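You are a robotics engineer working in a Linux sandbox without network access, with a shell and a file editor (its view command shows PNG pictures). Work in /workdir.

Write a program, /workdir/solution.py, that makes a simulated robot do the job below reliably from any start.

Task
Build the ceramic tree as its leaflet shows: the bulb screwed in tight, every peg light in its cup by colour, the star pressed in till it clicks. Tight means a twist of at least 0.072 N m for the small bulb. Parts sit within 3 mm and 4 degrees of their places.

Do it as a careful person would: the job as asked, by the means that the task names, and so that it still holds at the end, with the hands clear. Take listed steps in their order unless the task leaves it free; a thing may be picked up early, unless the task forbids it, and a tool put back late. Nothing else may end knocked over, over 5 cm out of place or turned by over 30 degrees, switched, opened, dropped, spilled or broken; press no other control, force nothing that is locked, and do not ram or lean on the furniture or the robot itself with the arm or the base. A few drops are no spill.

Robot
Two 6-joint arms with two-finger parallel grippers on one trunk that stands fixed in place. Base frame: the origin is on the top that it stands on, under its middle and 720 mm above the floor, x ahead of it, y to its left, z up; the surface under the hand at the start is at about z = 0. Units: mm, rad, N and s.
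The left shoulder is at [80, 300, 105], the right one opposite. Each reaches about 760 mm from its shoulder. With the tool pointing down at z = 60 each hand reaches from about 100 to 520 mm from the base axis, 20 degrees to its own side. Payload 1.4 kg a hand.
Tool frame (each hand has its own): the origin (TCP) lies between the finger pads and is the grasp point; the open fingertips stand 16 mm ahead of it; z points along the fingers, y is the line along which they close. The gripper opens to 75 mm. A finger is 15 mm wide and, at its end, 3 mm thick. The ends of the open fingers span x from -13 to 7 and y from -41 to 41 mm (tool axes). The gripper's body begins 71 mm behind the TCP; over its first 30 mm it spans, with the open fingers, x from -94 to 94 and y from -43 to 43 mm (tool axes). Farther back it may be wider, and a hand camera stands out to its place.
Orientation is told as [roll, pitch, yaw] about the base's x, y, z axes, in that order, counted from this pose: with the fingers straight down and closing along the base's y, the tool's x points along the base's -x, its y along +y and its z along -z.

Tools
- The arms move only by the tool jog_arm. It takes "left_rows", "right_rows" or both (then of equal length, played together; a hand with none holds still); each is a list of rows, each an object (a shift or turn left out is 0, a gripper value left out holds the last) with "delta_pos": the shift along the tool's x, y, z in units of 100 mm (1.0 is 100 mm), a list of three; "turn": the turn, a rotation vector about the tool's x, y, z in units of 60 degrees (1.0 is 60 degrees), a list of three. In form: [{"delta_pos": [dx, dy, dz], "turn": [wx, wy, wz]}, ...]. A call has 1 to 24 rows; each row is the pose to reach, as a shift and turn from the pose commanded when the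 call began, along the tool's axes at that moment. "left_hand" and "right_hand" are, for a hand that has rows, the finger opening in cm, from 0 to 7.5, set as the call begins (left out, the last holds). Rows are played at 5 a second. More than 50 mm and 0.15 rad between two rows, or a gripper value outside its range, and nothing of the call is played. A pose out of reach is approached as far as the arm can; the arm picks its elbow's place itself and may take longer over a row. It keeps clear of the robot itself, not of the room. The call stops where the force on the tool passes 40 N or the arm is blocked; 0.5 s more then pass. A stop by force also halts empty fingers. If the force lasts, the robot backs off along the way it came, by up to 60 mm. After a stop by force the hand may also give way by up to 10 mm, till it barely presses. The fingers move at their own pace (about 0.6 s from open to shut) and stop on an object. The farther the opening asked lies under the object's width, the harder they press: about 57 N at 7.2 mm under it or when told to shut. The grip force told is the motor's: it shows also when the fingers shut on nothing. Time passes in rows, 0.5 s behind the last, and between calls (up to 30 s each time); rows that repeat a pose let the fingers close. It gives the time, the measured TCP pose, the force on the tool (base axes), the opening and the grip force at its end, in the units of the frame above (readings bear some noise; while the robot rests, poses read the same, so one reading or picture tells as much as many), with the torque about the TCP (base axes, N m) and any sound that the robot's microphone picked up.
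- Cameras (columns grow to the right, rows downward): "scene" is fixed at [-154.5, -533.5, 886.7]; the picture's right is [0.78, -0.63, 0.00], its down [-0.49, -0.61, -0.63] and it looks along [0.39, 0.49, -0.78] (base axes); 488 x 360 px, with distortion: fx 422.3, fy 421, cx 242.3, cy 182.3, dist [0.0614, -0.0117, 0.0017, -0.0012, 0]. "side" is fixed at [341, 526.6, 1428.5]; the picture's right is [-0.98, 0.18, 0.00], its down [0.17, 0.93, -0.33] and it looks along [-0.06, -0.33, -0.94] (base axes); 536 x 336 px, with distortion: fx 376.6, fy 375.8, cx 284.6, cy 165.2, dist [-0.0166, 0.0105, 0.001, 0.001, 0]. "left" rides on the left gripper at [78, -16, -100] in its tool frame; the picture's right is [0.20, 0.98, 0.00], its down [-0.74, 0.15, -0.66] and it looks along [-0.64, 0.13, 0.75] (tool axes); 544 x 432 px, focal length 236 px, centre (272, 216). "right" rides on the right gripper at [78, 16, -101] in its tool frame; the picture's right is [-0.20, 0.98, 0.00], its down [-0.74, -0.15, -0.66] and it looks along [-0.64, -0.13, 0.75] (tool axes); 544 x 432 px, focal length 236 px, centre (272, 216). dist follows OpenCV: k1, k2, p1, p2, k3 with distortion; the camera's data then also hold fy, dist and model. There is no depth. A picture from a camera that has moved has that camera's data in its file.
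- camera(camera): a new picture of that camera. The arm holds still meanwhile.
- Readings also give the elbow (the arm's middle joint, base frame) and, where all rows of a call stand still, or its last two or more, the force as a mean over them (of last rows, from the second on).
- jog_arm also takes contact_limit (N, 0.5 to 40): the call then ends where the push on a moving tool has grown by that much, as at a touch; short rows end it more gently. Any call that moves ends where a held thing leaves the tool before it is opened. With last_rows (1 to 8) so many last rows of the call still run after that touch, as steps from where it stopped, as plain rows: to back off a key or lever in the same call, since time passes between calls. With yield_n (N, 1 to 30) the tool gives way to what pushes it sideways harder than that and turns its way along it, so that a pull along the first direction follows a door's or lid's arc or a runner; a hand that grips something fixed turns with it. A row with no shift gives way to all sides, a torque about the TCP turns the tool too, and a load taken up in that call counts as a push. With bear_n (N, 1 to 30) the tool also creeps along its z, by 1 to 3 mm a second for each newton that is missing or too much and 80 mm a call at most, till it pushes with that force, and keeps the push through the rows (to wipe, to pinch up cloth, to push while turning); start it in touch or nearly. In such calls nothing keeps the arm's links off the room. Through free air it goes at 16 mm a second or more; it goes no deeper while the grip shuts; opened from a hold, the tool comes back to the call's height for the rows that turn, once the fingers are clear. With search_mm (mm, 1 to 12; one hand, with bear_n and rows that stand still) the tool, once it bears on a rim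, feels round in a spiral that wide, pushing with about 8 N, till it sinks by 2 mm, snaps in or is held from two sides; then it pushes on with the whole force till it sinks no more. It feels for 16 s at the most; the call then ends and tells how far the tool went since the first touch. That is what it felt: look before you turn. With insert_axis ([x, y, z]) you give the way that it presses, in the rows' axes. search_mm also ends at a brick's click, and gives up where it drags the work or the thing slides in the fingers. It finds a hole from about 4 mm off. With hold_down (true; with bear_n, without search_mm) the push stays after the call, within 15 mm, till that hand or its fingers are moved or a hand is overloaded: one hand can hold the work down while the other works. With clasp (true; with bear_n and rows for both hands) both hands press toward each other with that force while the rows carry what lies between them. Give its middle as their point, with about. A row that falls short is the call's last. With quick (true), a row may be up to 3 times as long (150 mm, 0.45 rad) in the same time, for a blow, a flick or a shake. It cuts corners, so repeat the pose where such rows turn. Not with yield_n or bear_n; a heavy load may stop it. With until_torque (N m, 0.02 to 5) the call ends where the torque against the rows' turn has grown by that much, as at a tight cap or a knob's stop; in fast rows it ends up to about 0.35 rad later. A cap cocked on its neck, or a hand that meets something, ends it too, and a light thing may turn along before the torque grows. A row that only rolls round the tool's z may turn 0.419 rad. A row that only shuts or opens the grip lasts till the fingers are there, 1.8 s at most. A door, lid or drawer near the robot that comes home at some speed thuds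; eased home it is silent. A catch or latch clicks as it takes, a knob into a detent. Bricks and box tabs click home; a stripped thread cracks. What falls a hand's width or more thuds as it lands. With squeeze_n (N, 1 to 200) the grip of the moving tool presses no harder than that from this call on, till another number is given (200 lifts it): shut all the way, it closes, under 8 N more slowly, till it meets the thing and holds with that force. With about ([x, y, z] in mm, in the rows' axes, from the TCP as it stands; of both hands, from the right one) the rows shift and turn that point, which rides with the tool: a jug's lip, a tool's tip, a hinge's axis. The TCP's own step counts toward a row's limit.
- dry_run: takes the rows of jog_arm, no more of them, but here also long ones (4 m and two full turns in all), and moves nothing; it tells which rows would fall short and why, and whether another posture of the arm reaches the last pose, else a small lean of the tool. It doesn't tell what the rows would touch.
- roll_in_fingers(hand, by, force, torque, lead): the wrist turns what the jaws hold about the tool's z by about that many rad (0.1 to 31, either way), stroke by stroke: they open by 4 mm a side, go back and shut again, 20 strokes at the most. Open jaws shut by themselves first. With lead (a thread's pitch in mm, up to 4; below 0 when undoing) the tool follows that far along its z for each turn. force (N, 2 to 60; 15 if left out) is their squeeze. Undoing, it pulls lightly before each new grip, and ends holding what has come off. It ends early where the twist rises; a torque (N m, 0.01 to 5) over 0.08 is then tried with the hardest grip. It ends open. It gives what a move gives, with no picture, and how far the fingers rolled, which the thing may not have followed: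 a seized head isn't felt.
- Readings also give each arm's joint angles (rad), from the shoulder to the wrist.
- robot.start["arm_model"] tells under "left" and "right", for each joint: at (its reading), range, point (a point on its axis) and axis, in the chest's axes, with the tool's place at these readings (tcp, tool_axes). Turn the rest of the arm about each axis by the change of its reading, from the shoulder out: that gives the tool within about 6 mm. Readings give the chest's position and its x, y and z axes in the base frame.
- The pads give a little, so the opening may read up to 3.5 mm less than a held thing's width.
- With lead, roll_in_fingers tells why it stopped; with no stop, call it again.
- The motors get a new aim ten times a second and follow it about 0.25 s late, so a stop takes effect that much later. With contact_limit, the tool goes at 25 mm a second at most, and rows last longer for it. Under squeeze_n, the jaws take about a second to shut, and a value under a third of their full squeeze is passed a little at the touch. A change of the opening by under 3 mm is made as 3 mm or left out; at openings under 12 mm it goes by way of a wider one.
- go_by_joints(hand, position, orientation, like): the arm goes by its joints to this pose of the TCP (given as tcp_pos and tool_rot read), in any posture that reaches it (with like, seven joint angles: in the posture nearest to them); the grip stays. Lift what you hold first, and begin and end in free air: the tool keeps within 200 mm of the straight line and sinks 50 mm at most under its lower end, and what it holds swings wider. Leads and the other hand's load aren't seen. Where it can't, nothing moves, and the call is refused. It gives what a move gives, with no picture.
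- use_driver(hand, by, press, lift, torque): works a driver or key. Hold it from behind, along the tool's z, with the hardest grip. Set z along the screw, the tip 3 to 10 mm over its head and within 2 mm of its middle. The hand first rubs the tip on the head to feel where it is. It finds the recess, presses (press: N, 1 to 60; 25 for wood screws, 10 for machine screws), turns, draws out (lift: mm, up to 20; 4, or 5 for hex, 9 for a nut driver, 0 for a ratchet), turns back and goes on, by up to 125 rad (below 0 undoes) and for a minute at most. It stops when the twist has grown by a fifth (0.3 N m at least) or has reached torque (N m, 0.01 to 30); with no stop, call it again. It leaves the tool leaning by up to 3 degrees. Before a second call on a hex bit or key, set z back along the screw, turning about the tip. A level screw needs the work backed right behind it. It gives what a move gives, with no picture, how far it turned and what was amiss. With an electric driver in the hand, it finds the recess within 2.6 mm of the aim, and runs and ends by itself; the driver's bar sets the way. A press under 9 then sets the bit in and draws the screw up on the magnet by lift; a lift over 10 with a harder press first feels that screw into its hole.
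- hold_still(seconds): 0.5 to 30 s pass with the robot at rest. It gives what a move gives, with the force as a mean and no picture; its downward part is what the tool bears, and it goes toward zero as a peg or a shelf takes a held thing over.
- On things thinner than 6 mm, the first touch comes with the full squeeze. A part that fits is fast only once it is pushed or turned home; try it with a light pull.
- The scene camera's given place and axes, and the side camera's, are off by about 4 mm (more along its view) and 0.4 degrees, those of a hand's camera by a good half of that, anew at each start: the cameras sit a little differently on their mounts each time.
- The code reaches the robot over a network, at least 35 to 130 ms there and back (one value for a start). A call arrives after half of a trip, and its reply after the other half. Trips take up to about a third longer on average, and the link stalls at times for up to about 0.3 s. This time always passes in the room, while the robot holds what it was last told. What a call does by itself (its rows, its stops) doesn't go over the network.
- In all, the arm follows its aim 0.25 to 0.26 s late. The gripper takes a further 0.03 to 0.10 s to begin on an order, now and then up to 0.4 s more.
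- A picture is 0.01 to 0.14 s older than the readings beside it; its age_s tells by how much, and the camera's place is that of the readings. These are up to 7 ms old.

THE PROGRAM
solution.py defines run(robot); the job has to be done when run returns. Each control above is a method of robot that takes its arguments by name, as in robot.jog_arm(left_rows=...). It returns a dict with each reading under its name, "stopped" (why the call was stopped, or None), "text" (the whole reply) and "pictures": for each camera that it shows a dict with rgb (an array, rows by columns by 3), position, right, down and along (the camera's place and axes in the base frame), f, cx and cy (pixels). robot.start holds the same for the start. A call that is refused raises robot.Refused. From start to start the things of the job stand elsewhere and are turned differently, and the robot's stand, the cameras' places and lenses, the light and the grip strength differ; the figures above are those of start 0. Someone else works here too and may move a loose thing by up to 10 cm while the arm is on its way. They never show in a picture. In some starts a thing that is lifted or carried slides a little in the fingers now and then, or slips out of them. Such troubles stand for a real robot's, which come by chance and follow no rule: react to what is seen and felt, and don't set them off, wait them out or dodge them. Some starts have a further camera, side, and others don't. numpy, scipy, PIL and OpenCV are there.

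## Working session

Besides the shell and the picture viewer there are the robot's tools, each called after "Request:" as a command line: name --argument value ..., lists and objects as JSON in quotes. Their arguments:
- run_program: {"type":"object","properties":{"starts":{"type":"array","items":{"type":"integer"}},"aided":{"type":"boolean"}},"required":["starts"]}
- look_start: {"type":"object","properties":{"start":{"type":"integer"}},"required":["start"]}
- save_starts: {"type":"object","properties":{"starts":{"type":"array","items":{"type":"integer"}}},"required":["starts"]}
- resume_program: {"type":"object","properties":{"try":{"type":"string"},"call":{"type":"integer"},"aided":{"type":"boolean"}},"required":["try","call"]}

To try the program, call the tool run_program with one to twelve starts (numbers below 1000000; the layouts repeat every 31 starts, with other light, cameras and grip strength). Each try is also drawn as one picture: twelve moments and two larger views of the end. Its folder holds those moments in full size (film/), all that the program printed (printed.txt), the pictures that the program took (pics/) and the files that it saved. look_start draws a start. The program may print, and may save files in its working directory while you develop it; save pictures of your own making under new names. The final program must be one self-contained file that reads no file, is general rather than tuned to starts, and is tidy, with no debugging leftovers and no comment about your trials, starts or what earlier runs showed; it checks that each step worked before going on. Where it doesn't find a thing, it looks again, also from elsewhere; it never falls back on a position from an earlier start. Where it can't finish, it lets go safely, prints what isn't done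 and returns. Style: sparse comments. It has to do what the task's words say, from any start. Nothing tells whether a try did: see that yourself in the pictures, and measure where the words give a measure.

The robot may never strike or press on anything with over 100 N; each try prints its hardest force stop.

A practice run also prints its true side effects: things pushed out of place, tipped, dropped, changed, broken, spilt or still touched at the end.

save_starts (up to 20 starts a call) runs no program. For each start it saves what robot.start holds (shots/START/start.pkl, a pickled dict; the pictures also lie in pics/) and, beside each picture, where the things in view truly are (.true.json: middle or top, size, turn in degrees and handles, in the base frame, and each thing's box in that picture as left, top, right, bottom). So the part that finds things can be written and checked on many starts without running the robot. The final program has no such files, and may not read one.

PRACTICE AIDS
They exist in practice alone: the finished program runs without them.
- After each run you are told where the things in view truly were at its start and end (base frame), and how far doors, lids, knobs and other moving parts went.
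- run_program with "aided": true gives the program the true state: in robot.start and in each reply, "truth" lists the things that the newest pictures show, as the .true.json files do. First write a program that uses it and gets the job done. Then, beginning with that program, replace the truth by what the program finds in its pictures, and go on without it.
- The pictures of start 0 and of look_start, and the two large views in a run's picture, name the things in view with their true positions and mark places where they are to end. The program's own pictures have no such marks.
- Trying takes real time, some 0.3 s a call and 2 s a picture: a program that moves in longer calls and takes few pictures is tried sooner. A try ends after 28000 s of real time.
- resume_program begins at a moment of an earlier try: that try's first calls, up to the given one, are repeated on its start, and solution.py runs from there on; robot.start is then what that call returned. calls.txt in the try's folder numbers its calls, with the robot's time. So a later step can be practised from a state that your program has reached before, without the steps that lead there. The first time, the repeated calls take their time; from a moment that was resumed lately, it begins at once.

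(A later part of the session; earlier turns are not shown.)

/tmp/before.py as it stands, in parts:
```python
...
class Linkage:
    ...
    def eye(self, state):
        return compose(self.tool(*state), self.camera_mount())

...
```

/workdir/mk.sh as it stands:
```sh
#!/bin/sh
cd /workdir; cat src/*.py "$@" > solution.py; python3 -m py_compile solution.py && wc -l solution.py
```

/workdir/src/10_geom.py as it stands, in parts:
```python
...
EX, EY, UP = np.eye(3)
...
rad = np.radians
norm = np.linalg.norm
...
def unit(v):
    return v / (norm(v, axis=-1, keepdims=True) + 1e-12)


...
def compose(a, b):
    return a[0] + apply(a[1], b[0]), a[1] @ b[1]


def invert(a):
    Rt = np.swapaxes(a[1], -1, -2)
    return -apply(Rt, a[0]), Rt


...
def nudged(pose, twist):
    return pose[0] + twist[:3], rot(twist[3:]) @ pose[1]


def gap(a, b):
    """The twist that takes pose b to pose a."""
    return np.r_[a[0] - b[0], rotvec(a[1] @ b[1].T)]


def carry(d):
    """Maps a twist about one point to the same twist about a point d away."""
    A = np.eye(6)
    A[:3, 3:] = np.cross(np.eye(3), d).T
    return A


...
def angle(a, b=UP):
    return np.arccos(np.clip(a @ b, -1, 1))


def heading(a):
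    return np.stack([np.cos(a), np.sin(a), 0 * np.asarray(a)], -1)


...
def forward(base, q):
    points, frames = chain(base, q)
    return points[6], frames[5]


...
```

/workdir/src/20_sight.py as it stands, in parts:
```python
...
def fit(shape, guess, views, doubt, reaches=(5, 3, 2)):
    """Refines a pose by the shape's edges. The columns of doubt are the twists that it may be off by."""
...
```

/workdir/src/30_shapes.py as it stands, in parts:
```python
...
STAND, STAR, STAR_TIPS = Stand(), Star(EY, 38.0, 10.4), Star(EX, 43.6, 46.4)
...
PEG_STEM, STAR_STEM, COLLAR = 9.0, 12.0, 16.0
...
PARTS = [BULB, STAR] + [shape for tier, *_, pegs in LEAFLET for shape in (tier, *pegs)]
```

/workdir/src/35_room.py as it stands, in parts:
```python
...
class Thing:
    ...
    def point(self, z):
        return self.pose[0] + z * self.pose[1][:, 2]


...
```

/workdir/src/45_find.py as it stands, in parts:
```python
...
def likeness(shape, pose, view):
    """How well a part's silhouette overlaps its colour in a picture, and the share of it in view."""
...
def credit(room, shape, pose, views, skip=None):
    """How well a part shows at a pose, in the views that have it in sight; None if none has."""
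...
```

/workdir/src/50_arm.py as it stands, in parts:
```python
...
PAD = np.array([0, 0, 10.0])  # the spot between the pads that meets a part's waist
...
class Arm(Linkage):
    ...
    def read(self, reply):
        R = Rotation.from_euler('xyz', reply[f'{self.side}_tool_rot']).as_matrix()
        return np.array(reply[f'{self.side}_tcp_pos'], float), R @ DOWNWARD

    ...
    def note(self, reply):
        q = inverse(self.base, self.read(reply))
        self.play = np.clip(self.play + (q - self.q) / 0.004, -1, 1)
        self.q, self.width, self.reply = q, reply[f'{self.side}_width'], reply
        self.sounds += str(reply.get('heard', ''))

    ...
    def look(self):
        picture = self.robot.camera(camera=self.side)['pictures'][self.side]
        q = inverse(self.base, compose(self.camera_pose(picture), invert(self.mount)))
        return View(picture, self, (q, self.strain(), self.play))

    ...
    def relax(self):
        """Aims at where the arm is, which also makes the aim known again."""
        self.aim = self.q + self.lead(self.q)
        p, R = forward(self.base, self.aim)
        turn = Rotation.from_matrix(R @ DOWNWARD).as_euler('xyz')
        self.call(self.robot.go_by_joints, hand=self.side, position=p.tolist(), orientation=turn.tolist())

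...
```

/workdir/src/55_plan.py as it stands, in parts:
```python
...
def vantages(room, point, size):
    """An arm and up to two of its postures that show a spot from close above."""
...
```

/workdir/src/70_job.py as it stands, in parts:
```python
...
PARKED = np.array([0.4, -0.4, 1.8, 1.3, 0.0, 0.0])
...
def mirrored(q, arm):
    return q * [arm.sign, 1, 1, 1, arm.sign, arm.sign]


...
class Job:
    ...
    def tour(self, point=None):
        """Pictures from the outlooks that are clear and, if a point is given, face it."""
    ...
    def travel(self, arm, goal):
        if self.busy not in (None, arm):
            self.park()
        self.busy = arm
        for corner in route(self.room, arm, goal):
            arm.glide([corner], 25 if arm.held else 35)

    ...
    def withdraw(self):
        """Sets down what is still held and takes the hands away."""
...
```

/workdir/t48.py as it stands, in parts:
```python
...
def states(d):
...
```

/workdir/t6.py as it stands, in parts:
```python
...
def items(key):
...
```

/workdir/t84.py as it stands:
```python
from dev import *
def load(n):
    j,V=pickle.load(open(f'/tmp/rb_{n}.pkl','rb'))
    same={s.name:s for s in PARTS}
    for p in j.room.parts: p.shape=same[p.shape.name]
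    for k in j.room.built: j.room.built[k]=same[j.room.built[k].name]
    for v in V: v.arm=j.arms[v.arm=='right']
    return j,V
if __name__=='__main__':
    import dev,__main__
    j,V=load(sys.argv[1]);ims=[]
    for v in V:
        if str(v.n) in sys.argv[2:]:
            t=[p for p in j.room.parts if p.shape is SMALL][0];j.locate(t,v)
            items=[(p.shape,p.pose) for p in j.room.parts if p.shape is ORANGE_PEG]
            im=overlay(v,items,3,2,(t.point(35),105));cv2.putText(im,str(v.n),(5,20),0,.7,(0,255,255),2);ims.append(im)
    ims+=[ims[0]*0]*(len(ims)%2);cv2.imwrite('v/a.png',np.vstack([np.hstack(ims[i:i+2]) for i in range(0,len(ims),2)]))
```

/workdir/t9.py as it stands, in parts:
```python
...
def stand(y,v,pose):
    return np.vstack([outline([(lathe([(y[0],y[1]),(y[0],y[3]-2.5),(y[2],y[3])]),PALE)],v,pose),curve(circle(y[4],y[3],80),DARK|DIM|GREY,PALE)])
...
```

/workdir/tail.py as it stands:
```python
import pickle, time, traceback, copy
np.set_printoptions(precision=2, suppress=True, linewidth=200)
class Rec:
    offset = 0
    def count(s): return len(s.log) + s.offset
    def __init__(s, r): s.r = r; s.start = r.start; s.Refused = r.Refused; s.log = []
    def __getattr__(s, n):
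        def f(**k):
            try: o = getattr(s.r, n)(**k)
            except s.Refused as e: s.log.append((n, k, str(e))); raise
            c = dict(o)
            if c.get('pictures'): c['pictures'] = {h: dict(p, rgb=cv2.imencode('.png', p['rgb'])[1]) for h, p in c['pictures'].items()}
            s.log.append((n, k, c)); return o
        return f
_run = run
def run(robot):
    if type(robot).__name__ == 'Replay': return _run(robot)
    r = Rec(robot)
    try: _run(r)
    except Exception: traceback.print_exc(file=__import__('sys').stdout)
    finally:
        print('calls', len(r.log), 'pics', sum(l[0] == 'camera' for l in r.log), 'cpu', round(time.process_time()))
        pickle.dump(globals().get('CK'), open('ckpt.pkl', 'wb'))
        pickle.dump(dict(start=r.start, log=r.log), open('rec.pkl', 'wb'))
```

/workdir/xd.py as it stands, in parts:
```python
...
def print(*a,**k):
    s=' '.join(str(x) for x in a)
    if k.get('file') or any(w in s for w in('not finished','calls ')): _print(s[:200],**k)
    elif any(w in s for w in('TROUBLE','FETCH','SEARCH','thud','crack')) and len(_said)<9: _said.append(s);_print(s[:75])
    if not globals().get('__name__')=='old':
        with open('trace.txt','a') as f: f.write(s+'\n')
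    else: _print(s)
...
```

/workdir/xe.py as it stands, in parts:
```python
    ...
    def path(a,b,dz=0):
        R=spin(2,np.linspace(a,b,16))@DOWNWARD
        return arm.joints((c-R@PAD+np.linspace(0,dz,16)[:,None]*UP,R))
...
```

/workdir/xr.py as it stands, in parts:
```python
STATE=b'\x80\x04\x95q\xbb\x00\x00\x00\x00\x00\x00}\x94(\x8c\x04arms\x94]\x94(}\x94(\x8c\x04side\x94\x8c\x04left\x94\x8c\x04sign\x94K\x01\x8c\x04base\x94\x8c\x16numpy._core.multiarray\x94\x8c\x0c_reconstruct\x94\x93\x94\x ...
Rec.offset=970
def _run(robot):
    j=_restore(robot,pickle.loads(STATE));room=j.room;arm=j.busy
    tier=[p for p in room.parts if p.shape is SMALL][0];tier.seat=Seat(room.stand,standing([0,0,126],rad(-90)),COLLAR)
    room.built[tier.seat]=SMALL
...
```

View /workdir/v/a.png

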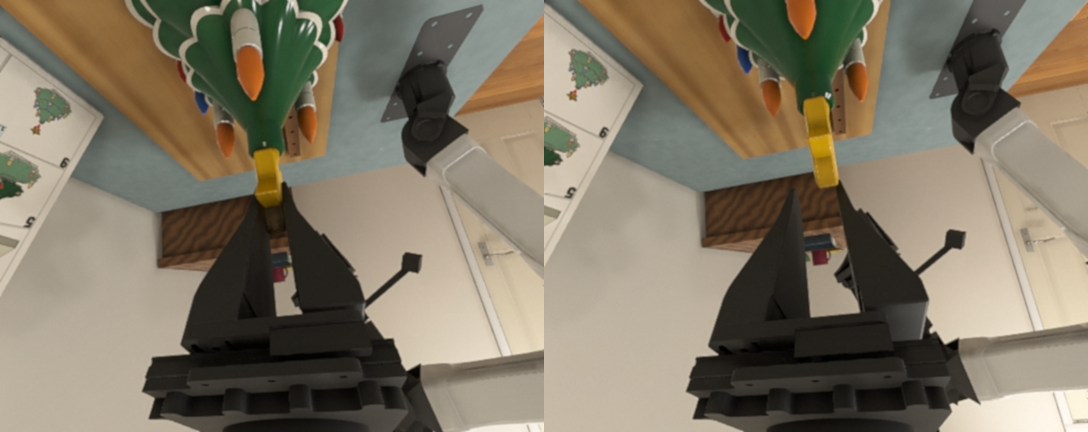

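```bash
cd /workdir; export OMP_NUM_THREADS=1 OPENBLAS_NUM_THREADS=1; sed -n 1,30p t48.py; cat > t87.py <<'EOF'
exec(open('t48.py').read().split("if __name__=='__main__':\n  for arg in sys.argv[2:]:\n    n,lo")[0])
import re
for n in sys.argv[2:]:
    d=f'runs/{sys.argv[1]}_start{n}';T=states(d);tr=open(d+'/trace.txt').read();c=int(re.findall(r'SOUND (\d+) snap',tr)[-1]);print('==',n)
    p0=None
    for k in sorted(T):
        if c-7<=k<=c+9:
            h,q,st,pl,rows,o=T[k];p=compose(forward(0,q),(PAD,np.eye(3)));pa=compose(forward(0,q+st),(PAD,np.eye(3)))
            if p0 is None: p0=p[0]
            print(k,h[0],q,'strain',(st*1000).round(),'pad',(p[0]-p0).round(1),'aim',(pa[0]-p0).round(1),o[h+'_width'],np.array(o[h+'_joint angles'])[[1,3,4]],'OOR' if 'reach' in o['text'] else '')
EOF
python t87.py 024 96 102 105
```

```text
"""t48.py run n lo hi: my foot pose of the held part against truth through a descent"""
exec(open('t47.py').read().split("if __name__")[0])
def states(d):
    R=Replay(d);arms={h:Arm(R,h) for h in('left','right')};out={}
    for i,(n,k,o) in enumerate(R.log):
        if isinstance(o,str) or n in('camera','dry_run'): continue
        for h,a in arms.items():
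            if n=='go_by_joints' and k['hand']==h: a.aim=inverse(a.base,(np.array(k['position']),Rotation.from_euler('xyz',k['orientation']).as_matrix()@DOWNWARD))
            elif n=='jog_arm' and h+'_rows' in k:
                r=k[h+'_rows'][-1];a.aim=inverse(a.base,compose(forward(a.base,a.aim),(np.array(r['delta_pos'])*100,rot(np.array(r['turn'])*rad(60)))))
            elif k.get('hand')!=h: continue
            a.note(o);out[i+1]=(h,a.q,a.strain(),a.play,len(k.get(h+'_rows',[])),o)
    return out
if __name__=='__main__':
  for arg in sys.argv[2:]:
    n,lo,hi=arg.split(':');d=glob.glob(f'runs/{sys.argv[1]}_start{n}')[0];lo,hi=int(lo),int(hi);S=states(d);j=at(d,lo);a=j.busy;print(arg,a.held.shape.name,'q',S[min(c for c in S if c>=lo)][1].round(2))
    for c in range(lo,hi+1):
        if c not in S: continue
        h,q,st,pl,rows,o=S[c];P=compose(a.tool(q,st,pl),a.held.pose);m=P[0]+P[1][:,2]*a.held.shape.height/2
        T=[t for t in o.get('truth') or [] if NAMES.get(t['name']) is a.held.shape and norm(t['centre']-m)<15];H=[t for t in o.get('truth') or [] if 'tier' in t['name'] and norm((t['centre']-j.room.stand.pose[0])[:2])<9]
        print(c,rows,m.round(1),*[(*map(int,t['centre']),t['tilt']) for t in T],*[(*map(int,t['centre'][:2]),int(t['yaw'])) for t in H[-1:]],(1e3*(st-a.lead(q))).round().astype(int))
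== 96
797 r [ 0.899  0.511  0.704  1.409 -0.431 -0.615] strain [-2.  1.  0. -4.  0. -3.] pad [0. 0. 0.] aim [ 1.4  0.4 -0.2] 11.7 [0.515 0.695 1.414] 
798 r [ 0.901  0.529  0.702  1.409 -0.427 -0.613] strain [-4. -1.  2. -4. -4. -4.] pad [ 1.5  2.2 -7.4] aim [ 2.8  2.  -6.9] 11.7 [0.534 0.693 1.414] 
799 r [ 0.9    0.551  0.694  1.415 -0.428 -0.614] strain [ -1.  -8.   9. -10.   1.  -1.] pad [  3.    3.8 -14.7] aim [  4.    3.8 -13.2] 11.7 [0.553 0.689 1.417] 
800 r [ 0.9    0.529  0.735  1.388 -0.431 -0.621] strain [-2. -4.  7.  1. -1. -2.] pad [  2.6   3.5 -14.9] aim [  2.5   2.  -15.4] 11.7 [0.531 0.731 1.389] 
801 r [ 0.899  0.503  0.781  1.356 -0.432 -0.622] strain [-2.  2. -4.  8.  0. -1.] pad [  2.3   3.1 -15.2] aim [  2.3   1.7 -15.7] 11.7 [0.504 0.778 1.356] 
802 r [ 0.899  0.502  0.782  1.357 -0.432 -0.621] strain [-2.  1.  0.  4. -1. -0.] pad [  2.    2.9 -14.9] aim [  2.4   1.8 -15.9] 11.7 [0.506 0.775 1.36 ] 
803 r [ 0.901  0.505  0.782  1.362 -0.426 -0.622] strain [-4. 30. 23. 42. 20. -2.] pad [  1.5   2.  -16.8] aim [  0.4  -8.  -40.4] 11.7 [0.508 0.777 1.365] 
804 r [ 0.902  0.508  0.782  1.364 -0.422 -0.623] strain [-3. 46. 35. 70. 35. -2.] pad [  1.7   1.9 -18.5] aim [ -2.  -14.8 -53.9] 11.7 [0.511 0.777 1.367] 
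805 r [ 0.901  0.503  0.785  1.357 -0.431 -0.621] strain [-1.  5. -3.  3.  8. -4.] pad [  1.3   2.9 -16.6] aim [  3.1   2.1 -18.4] 11.7 [0.51  0.775 1.363] 
807 r [ 0.9    0.506  0.78   1.359 -0.432 -0.621] strain [-1. -2.  6. -5.  1. -2.] pad [  1.8   3.3 -16.2] aim [  2.7   3.1 -16.6] 23.6 [0.508 0.775 1.36 ] 
808 r [ 0.898  0.592  0.468  1.512 -0.433 -0.609] strain [ -2.  -4.  47. -11.  -1.  -3.] pad [ 3.3  4.5 24.4] aim [ 3.5  3.4 13.7] 23.6 [0.602 0.45  1.52 ] 
811 r [ 0.693 -0.048  1.23   1.41  -0.469  0.089] strain [ 4. -5.  5. -8.  2.  5.] pad [ -66.2 -130.3   52.4] aim [ -66.8 -129.3   53.1] 23.6 [-0.047  1.227  1.41 ] 
812 r [ 0.498 -0.402  2.001  1.301 -0.499  0.797] strain [ 0.  2. -0. -5. -1.  2.] pad [-130.6 -195.3  -60.1] aim [-129.5 -194.4  -60.1] 23.6 [-0.403  2.002  1.3  ] 
== 102
906 r [ 0.917  0.511  0.714  1.37  -0.41  -0.615] strain [-2.  6. -7.  0. -3. -1.] pad [0. 0. 0.] aim [ 1.1  0.9 -0.3] 11.5 [0.513 0.71  1.372] 
907 r [ 0.915  0.516  0.713  1.373 -0.413 -0.615] strain [ 2.  6.  1. -6.  2.  2.] pad [ 0.5 -0.1 -1.9] aim [ 1.1  2.  -4.6] 11.5 [0.518 0.709 1.375] 
908 r [ 0.916  0.539  0.703  1.382 -0.418 -0.616] strain [ -1.  -1.  10. -13.   4.   2.] pad [ 0.4  2.  -9.7] aim [  2.5   3.  -11.3] 11.5 [0.538 0.703 1.382] 
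909 r [ 0.917  0.515  0.742  1.361 -0.416 -0.623] strain [-1. -6.  8. -4.  1. -2.] pad [-0.7  0.6 -9.4] aim [-0.4 -0.2 -9.1] 11.5 [0.513 0.745 1.36 ] 
910 r [ 0.918  0.505  0.759  1.35  -0.414 -0.622] strain [  0. -15.  24. -17.   2.   1.] pad [-0.6  0.2 -9.4] aim [-0.7 -0.4 -8.8] 11.5 [0.504 0.761 1.349] 
911 r [ 0.917  0.501  0.768  1.344 -0.415 -0.623] strain [  1. -18.  30. -22.   3.   2.] pad [-0.6  0.1 -9.4] aim [-0.8 -0.4 -8.8] 11.5 [0.499 0.77  1.342] 
912 r [ 0.918  0.501  0.774  1.344 -0.411 -0.624] strain [-0. 31. 16. 53. 20.  3.] pad [ -0.5  -0.6 -11.6] aim [ -4.1 -10.9 -34.7] 11.5 [0.501 0.773 1.346] 
913 r [ 0.917  0.506  0.771  1.347 -0.41  -0.626] strain [ 0. 42. 38. 76. 34.  4.] pad [  0.1  -0.6 -12.9] aim [ -6.2 -17.9 -49. ] 11.5 [0.504 0.773 1.346] 
914 r [ 0.916  0.504  0.767  1.348 -0.417 -0.625] strain [ 1. -0.  3. -5.  6. -0.] pad [ -0.9  -0.3 -11. ] aim [  0.1  -0.  -11.6] 11.5 [0.506 0.763 1.351] 
916 r [ 0.916  0.516  0.74   1.367 -0.421 -0.634] strain [  0. -14.  27. -22.  -6.   3.] pad [-1.   0.1 -9.4] aim [-1.9  1.  -9.3] 11.5 [0.511 0.747 1.361] 
917 r [ 0.916  0.525  0.731  1.367 -0.421 -0.624] strain [  0. -11.  16. -10.  -6.   0.] pad [ -0.2   1.4 -10.7] aim [-1.6  1.5 -9.7] 11.5 [0.525 0.728 1.37 ] 
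918 r [ 0.915  0.531  0.715  1.385 -0.422 -0.626] strain [  1.  -8.  16. -16.  -5.   3.] pad [-1.  -0.1 -9.7] aim [-1.6  1.5 -9.6] 11.5 [0.531 0.714 1.386] 
919 r [ 0.915  0.534  0.712  1.387 -0.423 -0.625] strain [  1.  -6.  10. -11.  -6.   1.] pad [ -0.8   0.2 -10.4] aim [-1.4  1.6 -9.7] 11.5 [0.538 0.707 1.391] 
920 r [ 0.915  0.538  0.698  1.392 -0.423 -0.626] strain [-0. -6. 13. -8. -2.  2.] pad [-0.4  0.7 -8.6] aim [-0.8  0.8 -9.1] 23.8 [0.538 0.7   1.391] 
921 r [ 0.913  0.612  0.448  1.526 -0.423 -0.612] strain [ -1. -15.  21. -25.  -3.   3.] pad [-1.1 -0.7 19.7] aim [-0.   0.8 22.7] 23.8 [0.616 0.442 1.531] 
== 105
721 r [ 0.939  0.444  0.792  1.305 -0.381 -0.533] strain [ 1. -4.  1. -3.  1.  1.] pad [0. 0. 0.] aim [-0.4  0.1  1.5] 11.6 [0.442 0.794 1.304] 
722 r [ 0.94   0.469  0.792  1.306 -0.381 -0.533] strain [ -1. -10.  -2.  -1.   0.   1.] pad [  1.5   3.2 -11.2] aim [ 1.2  2.1 -6.3] 11.6 [0.468 0.796 1.304] 
723 r [ 0.941  0.452  0.842  1.276 -0.38  -0.537] strain [ 0. -2. -4.  3. -1.  2.] pad [  1.2   2.8 -16.7] aim [  0.7   2.5 -15. ] 11.6 [0.454 0.84  1.278] 
724 r [ 0.941  0.452  0.842  1.277 -0.381 -0.536] strain [ 1. -3. -1. -0.  1.  2.] pad [  1.2   2.8 -16.8] aim [  0.7   2.8 -15.1] 11.6 [0.454 0.841 1.278] 
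725 r [ 0.94   0.454  0.839  1.279 -0.382 -0.538] strain [ 1. -4.  1. -2.  2.  4.] pad [  1.1   2.8 -16.7] aim [  0.7   2.8 -15.2] 11.6 [0.454 0.84  1.278] 
726 r [ 0.94   0.455  0.844  1.281 -0.38  -0.539] strain [ 1. 29. 18. 58. 21.  2.] pad [  1.    2.  -18.8] aim [ -3.4  -9.5 -42.8] 11.6 [0.456 0.841 1.283] 
727 r [ 0.941  0.459  0.839  1.287 -0.377 -0.539] strain [-0. 42. 39. 84. 30.  1.] pad [  1.    1.6 -19.7] aim [ -6.  -17.1 -57.4] 11.6 [0.457 0.843 1.285] 
728 r [ 0.941  0.458  0.846  1.287 -0.377 -0.54 ] strain [  1.  64.  39. 118.  45.   2.] pad [  0.7   0.8 -21.6] aim [ -8.7 -24.4 -70. ] 11.6 [0.459 0.845 1.288] 
729 r [ 0.94   0.456  0.841  1.281 -0.383 -0.538] strain [ 1. -1.  3.  7.  7. -0.] pad [  1.    2.6 -18.3] aim [  0.3   0.7 -20. ] 11.6 [0.456 0.843 1.279] 
731 r [ 0.941  0.456  0.84   1.281 -0.382 -0.537] strain [-0. -3. -0. -0. -0.  0.] pad [  0.7   2.9 -18.2] aim [  0.6   2.5 -16.7] 23.8 [0.456 0.841 1.279] 
732 r [ 0.939  0.611  0.47   1.503 -0.384 -0.537] strain [  1. -16.  -6.   2.   1.   3.] pad [2.5 4.  4.4] aim [ 0.5  1.9 13. ] 23.8 [0.613 0.468 1.504] 
735 r [ 0.719 -0.043  1.227  1.407 -0.446  0.126] strain [ 2. -4.  7. -6.  4.  7.] pad [ -61.6 -135.7   40.9] aim [ -61.6 -135.6   40.5] 23.8 [-0.044  1.229  1.407] 
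736 r [ 0.501 -0.398  2.002  1.295 -0.499  0.797] strain [ 0. -5. -3.  4. -0.  4.] pad [-122.  -204.2  -71.1] aim [-122.7 -204.4  -69.5] 23.8 [-0.396  2.002  1.295] 
```

```bash
cd /workdir; export OMP_NUM_THREADS=1 OPENBLAS_NUM_THREADS=1; cat > t88.py <<'EOF'
from t84 import *
def trial(j,views):
    room=j.room;out=[]
    for tier in [p for p in room.parts if isinstance(p.shape,Tier)]:
        tier.pose=fit(tier.shape,tier.pose,views,np.diag([1.5,1.5,1,.01,.01,.06]))
        own=[]
        for v in views:
            p=fit(tier.shape,tier.pose,[v],np.diag([1,1,.7,.004,.004,.004]));w=copy.copy(v);w.eye=compose(compose(tier.pose,invert(p)),v.eye)
            own.append(w)
        for part in room.parts:
            if part.seat.host is tier: part.pose=part.seat.pose()
        for part in room.parts:
            if part.seat.host is tier:
                seen=[v for v in own if credit(room,part.shape,part.pose,[v],part) is not None]
                if not seen: out.append(f'{part.shape.name[0]}:--');continue
                pose=fit(part.shape,part.pose,seen,carry(-9*UP)@np.diag([.7,.7,2,.12,.12,.1]),(7,4,2))
                off=gap(pose,part.pose);mid=pose[0]+part.shape.middle*pose[1][:,2]-part.point(part.shape.middle)
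                out.append(f"{part.shape.name[0]}:{len(seen)} t{np.degrees(norm(off[3:5])):.0f} z{off[2]:.1f} m{norm(mid):.1f} c{credit(room,part.shape,part.pose,seen,part):.2f}>{credit(room,part.shape,pose,seen,part) or 0:.2f}"+(f' y{np.degrees(off[5]):.1f}' if part.shape is STAR else ''))
    return out
if __name__=='__main__':
  for n in sys.argv[1:]:
    j,V=load(n);k=[i for i,v in enumerate(V) if v.arm.side=='right'][-2];print('==',n,[v.n for v in V[k:]])
    o=trial(j,V[k:]);print('  ',' | '.join(o[:6]));print('  ',' | '.join(o[6:10]));print('  ',' | '.join(o[10:]))
EOF
python t88.py 1263 1259 1253 1265 1244 1254 1260 1261 1262 1264
```

```text
== 1263 [937, 939, 942, 944, 946]
   r:1 t3 z1.4 m1.5 c0.82>0.87 | y:1 t5 z-1.2 m1.6 c0.69>0.00 | r:2 t2 z-0.1 m1.6 c0.69>0.82 | y:2 t2 z1.9 m2.0 c0.75>0.81 | r:3 t2 z-0.4 m0.7 c0.80>0.83 | y:2 t2 z0.3 m0.4 c0.84>0.83
   b:1 t5 z-0.6 m1.2 c0.72>0.80 | b:2 t1 z0.1 m1.1 c0.72>0.81 | b:3 t2 z0.6 m0.9 c0.79>0.86 | b:3 t4 z0.1 m0.4 c0.93>0.91
   o:3 t5 z-4.6 m5.6 c0.49>0.60 | o:2 t6 z-3.6 m4.8 c0.65>0.73 | o:3 t3 z-0.9 m1.5 c0.78>0.77 | s:1 t10 z3.9 m6.1 c0.84>0.89 y1.5
== 1259 [947, 950, 953, 955, 957]
   r:1 t4 z2.2 m2.2 c0.87>0.88 | y:1 t2 z-0.2 m0.3 c0.83>0.82 | r:2 t1 z-0.9 m1.0 c0.74>0.77 | y:1 t2 z0.8 m0.8 c0.71>0.77 | r:4 t1 z-0.3 m0.4 c0.85>0.86 | y:2 t2 z0.7 m0.7 c0.78>0.85
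   b:1 t1 z-0.6 m0.9 c0.77>0.85 | b:2 t0 z-0.4 m0.5 c0.80>0.82 | b:2 t1 z-0.2 m0.6 c0.77>0.78 | b:2 t4 z0.5 m0.7 c0.88>0.88
   o:2 t1 z-0.1 m0.4 c0.84>0.86 | o:2 t1 z-0.2 m0.7 c0.82>0.85 | o:3 t1 z-0.2 m0.4 c0.85>0.86 | s:1 t4 z1.0 m2.0 c0.85>0.85 y3.1
== 1253 [1054, 1057, 1061, 1066, 1069]
   r:2 t3 z0.8 m1.3 c0.74>0.77 | y:2 t3 z-0.2 m1.0 c0.75>0.76 | r:2 t4 z-0.5 m1.1 c0.69>0.79 | y:2 t3 z0.7 m0.8 c0.71>0.77 | r:2 t2 z-0.3 m0.4 c0.84>0.83 | y:2 t6 z0.0 m1.2 c0.69>0.83
   b:2 t2 z-0.2 m0.5 c0.78>0.81 | b:2 t1 z-0.1 m0.5 c0.76>0.79 | b:4 t2 z-0.7 m1.0 c0.80>0.80 | b:2 t2 z0.1 m0.8 c0.85>0.89
   o:3 t3 z-0.4 m0.7 c0.79>0.83 | o:3 t1 z-0.4 m0.9 c0.78>0.84 | o:3 t1 z0.0 m0.7 c0.80>0.82 | s:1 t2 z-0.2 m0.9 c0.84>0.83 y3.9
== 1265 [885, 888, 891, 893, 895]
   r:1 t6 z2.2 m2.2 c0.84>0.88 | y:1 t6 z-0.9 m1.4 c0.72>0.61 | r:2 t1 z-0.7 m1.0 c0.70>0.72 | y:1 t7 z2.1 m2.2 c0.74>0.76 | r:4 t1 z-0.5 m0.6 c0.81>0.80 | y:3 t2 z0.5 m0.7 c0.81>0.81
   b:1 t1 z-0.3 m0.4 c0.80>0.82 | b:2 t3 z1.4 m1.9 c0.64>0.76 | b:2 t3 z0.7 m0.9 c0.81>0.84 | b:2 t2 z-1.0 m1.0 c0.89>0.87
   o:1 t2 z-0.4 m0.7 c0.70>0.75 | o:2 t1 z-0.8 m0.9 c0.79>0.82 | o:4 t1 z-0.1 m0.7 c0.80>0.87 | s:1 t6 z1.8 m3.4 c0.88>0.87 y1.3
== 1244 [836, 839, 842, 844, 846, 848]
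   r:1 t7 z2.8 m2.8 c0.83>0.85 | y:2 t4 z-1.6 m1.7 c0.72>0.73 | r:3 t2 z-1.3 m1.4 c0.69>0.70 | y:3 t3 z0.5 m0.8 c0.80>0.78 | r:3 t3 z-0.7 m0.8 c0.80>0.83 | y:2 t2 z0.7 m0.9 c0.75>0.82
   b:2 t0 z-0.3 m0.9 c0.78>0.82 | b:2 t3 z0.1 m0.5 c0.74>0.77 | b:4 t2 z0.0 m0.2 c0.81>0.81 | b:2 t3 z0.3 m0.5 c0.86>0.87
   o:3 t1 z-0.3 m0.6 c0.76>0.77 | o:4 t1 z-0.1 m0.6 c0.79>0.82 | o:4 t1 z-0.5 m0.7 c0.81>0.84 | s:1 t3 z-1.7 m2.6 c0.86>0.85 y2.1
== 1254 [854, 857, 860, 863, 867]
   r:2 t2 z0.6 m1.1 c0.80>0.85 | y:2 t3 z1.0 m1.1 c0.87>0.88 | r:2 t3 z-0.6 m1.0 c0.84>0.89 | y:3 t2 z0.4 m0.6 c0.79>0.84 | r:3 t0 z-0.3 m0.6 c0.85>0.89 | y:1 t9 z2.9 m3.0 c0.77>0.84
   b:2 t1 z-0.3 m0.6 c0.84>0.89 | b:2 t3 z0.3 m1.0 c0.84>0.86 | b:1 t3 z-0.4 m0.8 c0.90>0.91 | b:1 t2 z0.4 m0.5 c0.91>0.93
   o:2 t2 z-0.3 m0.7 c0.80>0.84 | o:3 t1 z-0.4 m1.0 c0.81>0.90 | o:3 t0 z-0.7 m1.2 c0.78>0.86 | s:1 t1 z-0.8 m1.3 c0.87>0.82 y-1.1
== 1260 [906, 909, 913, 915, 917, 919]
   r:1 t5 z2.9 m2.9 c0.83>0.82 | y:2 t1 z0.6 m0.7 c0.81>0.81 | r:2 t1 z0.0 m0.2 c0.81>0.81 | y:2 t3 z-1.2 m1.2 c0.77>0.74 | r:3 t0 z-0.2 m0.2 c0.87>0.88 | y:2 t1 z0.8 m0.9 c0.83>0.84
   b:2 t1 z-0.3 m0.3 c0.85>0.86 | b:3 t2 z0.1 m0.8 c0.78>0.90 | b:4 t2 z0.1 m0.4 c0.86>0.84 | b:3 t1 z0.0 m0.5 c0.90>0.92
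   o:4 t1 z-0.4 m0.4 c0.78>0.80 | o:3 t0 z-0.3 m0.7 c0.82>0.85 | o:4 t0 z-0.6 m0.8 c0.84>0.87 | s:1 t4 z1.1 m1.7 c0.85>0.86 y2.3
== 1261 [853, 856, 859, 861, 863]
   r:1 t7 z2.3 m2.5 c0.75>0.87 | y:1 t6 z1.0 m1.1 c0.62>0.67 | r:2 t1 z-0.3 m1.0 c0.76>0.83 | y:-- | r:3 t1 z-0.7 m0.8 c0.83>0.84 | y:3 t2 z-0.2 m0.3 c0.83>0.83
   b:1 t3 z-0.2 m0.8 c0.71>0.75 | b:2 t2 z0.2 m0.8 c0.75>0.85 | b:3 t1 z0.6 m0.7 c0.80>0.86 | b:3 t3 z-0.1 m0.5 c0.91>0.89
   o:2 t2 z0.0 m0.4 c0.66>0.64 | o:2 t2 z-0.9 m1.1 c0.79>0.83 | o:3 t0 z-0.2 m0.5 c0.82>0.85 | s:2 t1 z-0.3 m0.4 c0.85>0.86 y2.2
== 1262 [865, 868, 871, 873, 875]
   r:2 t1 z-0.2 m0.8 c0.71>0.86 | y:1 t3 z-0.7 m1.2 c0.85>0.70 | r:2 t2 z-0.2 m1.2 c0.77>0.78 | y:2 t3 z0.7 m0.9 c0.75>0.80 | r:4 t0 z0.2 m0.8 c0.80>0.84 | y:3 t3 z-0.1 m0.2 c0.84>0.84
   b:1 t1 z-0.6 m0.7 c0.73>0.77 | b:2 t1 z-0.7 m1.0 c0.76>0.85 | b:2 t2 z-0.2 m0.6 c0.79>0.81 | b:3 t4 z0.2 m0.9 c0.91>0.90
   o:3 t0 z-0.8 m0.9 c0.74>0.76 | o:2 t3 z-0.6 m1.0 c0.86>0.86 | o:3 t1 z0.0 m0.8 c0.85>0.87 | s:2 t1 z-0.1 m0.7 c0.86>0.86 y2.1
== 1264 [894, 897, 900, 902, 904, 906]
   r:1 t7 z2.9 m2.9 c0.81>0.80 | y:2 t4 z2.3 m2.6 c0.59>0.65 | r:3 t3 z0.2 m1.6 c0.63>0.66 | y:1 t4 z1.0 m1.3 c0.81>0.85 | r:3 t3 z-1.8 m1.9 c0.75>0.80 | y:2 t3 z0.6 m0.7 c0.81>0.83
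   b:2 t1 z-0.4 m0.5 c0.80>0.83 | b:3 t1 z-0.4 m0.7 c0.63>0.72 | b:4 t4 z0.1 m0.3 c0.81>0.79 | b:3 t2 z-0.3 m0.3 c0.91>0.89
   o:3 t1 z-1.1 m1.3 c0.68>0.69 | o:3 t2 z-0.4 m0.7 c0.78>0.82 | o:4 t1 z-0.7 m0.8 c0.79>0.79 | s:1 t4 z1.0 m2.0 c0.86>0.87 y0.8
```

```bash
cd /workdir; export OMP_NUM_THREADS=1 OPENBLAS_NUM_THREADS=1; cat > t89.py <<'EOF'
from t84 import *
def trial(j,views):
    room=j.room;out=[]
    for tier in [p for p in room.parts if isinstance(p.shape,Tier)]:
        tier.pose=fit(tier.shape,tier.pose,views,np.diag([1.5,1.5,1,.01,.01,.06]))
        for part in room.parts:
            if part.seat.host is tier: part.pose=part.seat.pose()
        for part in room.parts:
            if part.seat.host is tier and part.shape is not STAR:
                shape=part.shape
                seen=[v for v in views if credit(room,part.shape,part.pose,[v],part) is not None]
                if not seen: out.append(f'{part.shape.name[0]}:--');continue
                def score(pose): return np.mean([likeness(shape,pose,v)[0] for v in seen])
                def refined(pose): return fit(shape,pose,seen,carry(-9*UP)@np.diag([.7,.7,1,.05,.05,.1]),(3,2))
                leans=[nudged(part.pose,carry(-PEG_STEM*UP)@np.r_[2.5*UP,.35*heading(a)]) for a in rad(np.arange(0,360,45))]
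                best=refined(max(leans,key=score));up=refined(part.pose)
                out.append(f"{shape.name[0]}:{len(seen)} {score(part.pose):.2f} {score(up):.2f}>{score(best):.2f} t{np.degrees(angle(best[1][:,2])):.0f}"+(f' *** {best[0]+16.5*best[1][:,2]}' if score(best)>score(up) else ''))
    return out
if __name__=='__main__':
  for n in sys.argv[1:]:
    j,V=load(n);k=[i for i,v in enumerate(V) if v.arm.side=='right'][-2];print('==',n,[v.n for v in V[k:]])
    o=trial(j,V[k:]);print('  ',' | '.join(o[:6]));print('  ',' | '.join(o[6:10]));print('  ',' | '.join(o[10:]))
EOF
python t89.py 1263 1259 1253 1265 1244 1254 1260 1261 1262 1264
```

```text
== 1263 [937, 939, 942, 944, 946]
   r:1 0.81 0.84>0.90 t14 *** [292.658   0.029  74.008] | y:1 0.72 0.63>0.67 t21 *** [368.719  43.471  70.123] | r:2 0.69 0.81>0.73 t14 | y:2 0.73 0.81>0.81 t16 | r:3 0.81 0.84>0.81 t17 | y:2 0.83 0.83>0.76 t16
   b:1 0.72 0.78>0.81 t17 *** [320.406  30.96  125.202] | b:2 0.72 0.79>0.71 t15 | b:3 0.74 0.82>0.77 t12 | b:3 0.91 0.90>0.76 t16
   o:2 0.38 0.47>0.51 t16 *** [289.801  52.562 177.674] | o:2 0.51 0.64>0.73 t20 *** [325.184 102.082 176.449] | o:3 0.72 0.71>0.72 t14 *** [265.959 100.855 175.941]
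== 1259 [947, 950, 953, 955, 957]
   r:1 0.89 0.88>0.84 t17 | y:1 0.83 0.85>0.76 t19 | r:2 0.74 0.78>0.73 t17 | y:1 0.71 0.73>0.74 t20 *** [289.633 164.796  69.36 ] | r:4 0.83 0.82>0.81 t17 | y:2 0.80 0.82>0.81 t18
   b:1 0.83 0.86>0.88 t19 *** [312.762  32.212 124.555] | b:2 0.79 0.81>0.71 t18 | b:2 0.75 0.75>0.69 t16 | b:2 0.83 0.83>0.79 t15
   o:2 0.83 0.85>0.81 t17 | o:2 0.80 0.81>0.74 t15 | o:3 0.80 0.83>0.82 t10
== 1253 [1054, 1057, 1061, 1066, 1069]
   r:2 0.70 0.74>0.65 t18 | y:2 0.69 0.73>0.76 t16 *** [365.979  96.769  71.369] | r:2 0.69 0.79>0.72 t17 | y:2 0.70 0.74>0.67 t19 | r:2 0.80 0.82>0.75 t20 | y:2 0.68 0.70>0.73 t18 *** [222.135  94.376  70.135]
   b:2 0.75 0.80>0.71 t18 | b:2 0.76 0.80>0.80 t12 *** [343.899 166.896 123.182] | b:4 0.73 0.74>0.73 t12 | b:2 0.85 0.87>0.83 t14
   o:3 0.74 0.78>0.73 t11 | o:3 0.80 0.80>0.68 t19 | o:3 0.72 0.73>0.73 t10
== 1265 [885, 888, 891, 893, 895]
   r:1 0.83 0.87>0.89 t16 *** [298.581  -2.4    73.41 ] | y:1 0.66 0.67>0.65 t19 | r:2 0.61 0.71>0.69 t17 | y:1 0.72 0.77>0.76 t20 | r:4 0.80 0.76>0.74 t17 | y:3 0.74 0.75>0.73 t16
   b:1 0.80 0.80>0.83 t16 *** [329.901  29.242 125.664] | b:2 0.63 0.75>0.74 t13 | b:2 0.80 0.83>0.83 t13 | b:2 0.85 0.84>0.71 t18
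   o:1 0.71 0.73>0.80 t18 *** [301.019  45.354 176.948] | o:2 0.80 0.81>0.79 t13 | o:3 0.77 0.83>0.79 t11
== 1244 [836, 839, 842, 844, 846, 848]
   r:1 0.77 0.87>0.80 t18 | y:2 0.73 0.69>0.67 t17 | r:3 0.68 0.71>0.77 t17 *** [363.248 130.333  71.522] | y:2 0.79 0.81>0.75 t18 | r:3 0.78 0.80>0.81 t16 *** [219.476 131.46   70.442] | y:2 0.72 0.81>0.73 t17
   b:2 0.74 0.81>0.70 t16 | b:2 0.72 0.74>0.74 t14 *** [342.093 119.853 124.209] | b:4 0.80 0.81>0.76 t10 | b:2 0.85 0.83>0.72 t16
   o:3 0.76 0.78>0.75 t16 | o:4 0.71 0.74>0.71 t14 | o:4 0.79 0.80>0.74 t13
== 1254 [854, 857, 860, 863, 867]
   r:2 0.81 0.82>0.81 t15 | y:2 0.87 0.89>0.77 t18 | r:2 0.81 0.88>0.80 t18 | y:3 0.79 0.86>0.80 t12 | r:3 0.83 0.88>0.86 t15 | y:1 0.78 0.82>0.80 t20
   b:2 0.82 0.85>0.75 t16 | b:2 0.84 0.87>0.76 t11 | b:1 0.92 0.92>0.91 t19 | b:1 0.89 0.91>0.82 t19
   o:3 0.81 0.82>0.75 t16 | o:3 0.82 0.87>0.76 t13 | o:3 0.73 0.80>0.78 t13
== 1260 [906, 909, 913, 915, 917, 919]
   r:1 0.86 0.90>0.81 t17 | y:2 0.70 0.71>0.64 t19 | r:2 0.79 0.80>0.77 t16 | y:2 0.74 0.73>0.69 t16 | r:3 0.83 0.83>0.79 t17 | y:2 0.84 0.84>0.73 t17
   b:2 0.79 0.82>0.74 t18 | b:3 0.73 0.77>0.76 t13 | b:4 0.80 0.80>0.76 t11 | b:3 0.85 0.86>0.77 t15
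   o:4 0.78 0.76>0.73 t13 | o:3 0.81 0.83>0.77 t13 | o:4 0.80 0.85>0.77 t10
== 1261 [853, 856, 859, 861, 863]
   r:1 0.73 0.82>0.76 t18 | y:1 0.64 0.65>0.60 t20 | r:2 0.71 0.81>0.76 t16 | y:-- | r:3 0.79 0.81>0.77 t18 | y:3 0.77 0.75>0.75 t15
   b:1 0.73 0.74>0.84 t17 *** [325.139  38.54  125.241] | b:2 0.69 0.81>0.76 t16 | b:3 0.78 0.80>0.73 t16 | b:3 0.86 0.83>0.69 t17
   o:2 0.65 0.64>0.64 t16 | o:2 0.77 0.83>0.76 t13 | o:3 0.76 0.79>0.77 t12
== 1262 [865, 868, 871, 873, 875]
   r:2 0.65 0.73>0.73 t15 *** [296.292   1.325  72.233] | y:1 0.68 0.74>0.89 t21 *** [372.4    42.161  69.4  ] | r:2 0.77 0.79>0.75 t17 | y:2 0.71 0.76>0.75 t18 | r:4 0.78 0.82>0.73 t15 | y:3 0.82 0.82>0.79 t16
   b:1 0.69 0.77>0.77 t19 | b:2 0.76 0.81>0.70 t13 | b:2 0.77 0.81>0.76 t16 | b:3 0.90 0.89>0.83 t12
   o:3 0.74 0.73>0.70 t14 | o:2 0.83 0.85>0.78 t14 | o:3 0.80 0.82>0.78 t14
== 1264 [894, 897, 900, 902, 904, 906]
   r:1 0.78 0.79>0.84 t15 *** [286.309   2.465  73.142] | y:2 0.57 0.62>0.58 t18 | r:3 0.62 0.67>0.66 t18 | y:1 0.77 0.85>0.71 t18 | r:3 0.71 0.74>0.77 t16 *** [211.701 127.643  70.797] | y:2 0.78 0.81>0.74 t18
   b:2 0.73 0.78>0.72 t18 | b:3 0.64 0.65>0.65 t15 | b:4 0.76 0.75>0.72 t12 | b:3 0.80 0.81>0.67 t17
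   o:3 0.67 0.67>0.64 t16 | o:3 0.76 0.77>0.72 t14 | o:4 0.71 0.74>0.67 t14
```

```bash
cd /workdir; export OMP_NUM_THREADS=1 OPENBLAS_NUM_THREADS=1; cp -r src src_025; cat > mkrb.py <<'EOF'
"""mkrb.py start body.py: dev solution that resumes with a rebuilt Job j"""
import sys,subprocess
from t84 import *
j,V=load(sys.argv[1]);j.busy=None
open('xr.py','w').write(f"""STATE={pickle.dumps(j)!r}
def _run(robot):
    import io
    class U(pickle.Unpickler):
        def find_class(s,m,n): return globals()[n] if m=='dev' else super().find_class(m,n)
    j=U(io.BytesIO(STATE)).load();room=j.room;j.robot=robot;same={{s.name:s for s in PARTS}}
    for p in room.parts: p.shape=same[p.shape.name]
    for k in room.built: room.built[k]=same[room.built[k].name]
    room.holders={{same[k.name]:v for k,v in room.holders.items()}}
    for a in j.arms: a.robot=robot;a.note(robot.start);a.relax()
"""+''.join('    '+l for l in open(sys.argv[2])))
subprocess.run('./mk.sh xd.py xk.py tail.py xr.py',shell=True)
EOF
cat > body.py <<'EOF'
seen=[]
views=list(j.tour(room.stand.point(100)))
for t in room.parts:
    if isinstance(t.shape,Tier): t.pose=fit(t.shape,t.pose,views,np.diag([1.5,1.5,1,.01,.01,.06]))
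for k,p in list(enumerate(room.parts))[::-1]:
    if isinstance(p.shape,Lamp):
        p.pose=p.seat.pose();vs=vantages(room,p.point(p.shape.middle),p.shape.radius);print('PEG',k,p.shape.name,len(vs))
        for arm,q in vs:
            try: j.travel(arm,q)
            except Trouble as e: print('TROUBLE',e);continue
            v=j.look(arm);v=copy.copy(v);v.arm=arm.side;v.rgb=v.rgb.astype('u1');seen.append((k,v))
j.withdraw()
pickle.dump([(k,v.__dict__) for k,v in seen],open('seen.pkl','wb'))
EOF
python - <<'EOF'
import sys; sys.path.insert(0,'/workdir')
from t84 import *
j,V=load('1263');room=j.room
for a in j.arms: a.q=mirrored(PARKED,a);a.width=24
for k,p in enumerate(room.parts):
    if isinstance(p.shape,Lamp):
        pt=p.point(p.shape.middle);print(k,p.shape.name,pt.round(),[(a.side,round(float(np.degrees(angle(unit(a.eye((q,))[0]-pt))))),round(norm(a.eye((q,))[0]-pt))) for a,q in vantages(room,pt,6)])
EOF
python mkrb.py 1263 body.py
```

```text
1 red peg light [294.   1.  72.] [('right', 4, 214), ('right', 29, 214)]
2 yellow peg light [367.  42.  71.] [('left', 5, 211), ('left', 29, 211)]
3 red peg light [367. 126.  71.] [('left', 5, 211), ('left', 32, 211)]
4 yellow peg light [295. 169.  71.] [('left', 5, 211), ('left', 14, 211)]
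5 red peg light [222. 127.  71.] [('left', 5, 211), ('left', 29, 211)]
6 yellow peg light [221.  43.  72.] [('right', 4, 214), ('right', 29, 214)]
8 blue peg light [323.  32. 125.] [('right', 14, 214), ('right', 14, 214)]
9 blue peg light [345. 112. 124.] [('left', 14, 211), ('left', 47, 211)]
10 blue peg light [265. 134. 124.] [('left', 29, 211), ('left', 47, 211)]
11 blue peg light [243.  55. 125.] [('right', 14, 214), ('right', 46, 214)]
13 orange peg light [293.  51. 176.] [('right', 14, 214), ('right', 46, 214)]
14 orange peg light [324. 101. 176.] [('left', 29, 211), ('left', 62, 211)]
15 orange peg light [265. 103. 176.] [('left', 29, 211), ('left', 62, 211)]
2101 solution.py
```

Request:
resume_program --try "025_start1263" --call 887 --aided true

```text
start 1263: the program ran to its end; ended at 1724 s after 87 calls; force stops 0; side effects: none; picture: runs/027_start1263/film.png
truly, at the start (base frame, mm): large tree tier middle [445.0, 431.0, 43.0], turned 125.0 degrees; yellow peg light middle [261.0, -259.0, 29.0], turned -88.0 degrees; yellow peg light middle [314.0, -413.0, 27.0], turned -94.0 degrees; yellow peg light middle [287.0, -518.0, 6.0], turned -174.0 degrees; medium tree tier middle [397.0, -269.0, 41.0], turned -76.0 degrees; blue peg light middle [329.0, 242.0, 27.0], turned 125.0 degrees; blue peg light middle [264.0, -339.0, 29.0], turned -88.0 degrees; small tree tier middle [442.0, 88.0, 43.0], turned 152.0 degrees; orange peg light middle [263.0, -299.0, 29.0], turned -88.0 degrees; orange peg light middle [312.0, -441.0, 27.0], turned 10.0 degrees; small bulb middle [347.0, -411.0, 37.0], turned -88.0 degrees; yellow star middle [427.0, -408.0, 43.0], turned -88.0 degrees; tree work board middle [355.0, 245.0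, 11.0], turned -90.0 degrees; tree parts board middle [364.0, -340.0, 13.0], turned -88.0 degrees; tree stand middle [295.0, 87.0, 33.0], turned -90.0 degrees; tree leaflet middle [642.0, 12.0, 133.0], turned -89.0 degrees
truly, at the end (base frame, mm): large tree tier middle [296.0, 86.0, 73.0], turned 90.0 degrees; red peg light middle [223.0, 127.0, 69.0], turned -145.0 degrees; yellow peg light middle [224.0, 44.0, 69.0], turned -70.0 degrees; red peg light middle [297.0, 3.0, 69.0], turned 180.0 degrees; yellow peg light middle [295.0, 169.0, 69.0], turned -18.0 degrees; red peg light middle [368.0, 128.0, 69.0], turned 2.0 degrees; yellow peg light middle [368.0, 45.0, 69.0], turned 31.0 degrees; medium tree tier middle [296.0, 85.0, 121.0], turned -60.0 degrees; blue peg light middle [267.0, 135.0, 122.0], turned -169.0 degrees; blue peg light middle [324.0, 35.0, 122.0], turned 75.0 degrees; blue peg light middle [245.0, 56.0, 122.0], turned -21.0 degrees; small tree tier middle [296.0, 85.0, 169.0], turned 146.0 degrees; orange peg light middle [268.0, 104.0, 174.0], turned -142.0 degrees; orange peg light middle [327.0, 104.0, 176.0], turned -34.0 degrees; orange peg light middle [295.0, 57.0, 176.0], turned 112.0 degrees; small bulb middle [295.0, 87.0, 68.0], turned -21.0 degrees
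calls 87 pics 28 cpu 6
```

```bash
cd /workdir; ls runs | tail -4; ls runs/027_start1263; cat runs/027_start1263/trace.txt | cut -c1-120; md5sum solution.py final_025.py; diff -rq src src_025
```

```text
025_start1263
025_start1264
025_start1265
027_start1263
calls.txt
ckpt.pkl
film
film.png
pics
printed.txt
rec.pkl
seen.pkl
solution.py
trace.txt
PEG 15 orange peg light 2
PEG 14 orange peg light 2
PEG 13 orange peg light 2
PEG 11 blue peg light 2
PEG 10 blue peg light 2
PEG 9 blue peg light 2
PEG 8 blue peg light 1
PEG 6 yellow peg light 2
PEG 5 red peg light 2
PEG 4 yellow peg light 2
PEG 3 red peg light 2
PEG 2 yellow peg light 1
PEG 1 red peg light 2
calls 87 pics 28 cpu 6
221e304387a60db864a47b5562a549e1  solution.py
5705f1333a71ec457fe7ee0434bda4ca  final_025.py
```

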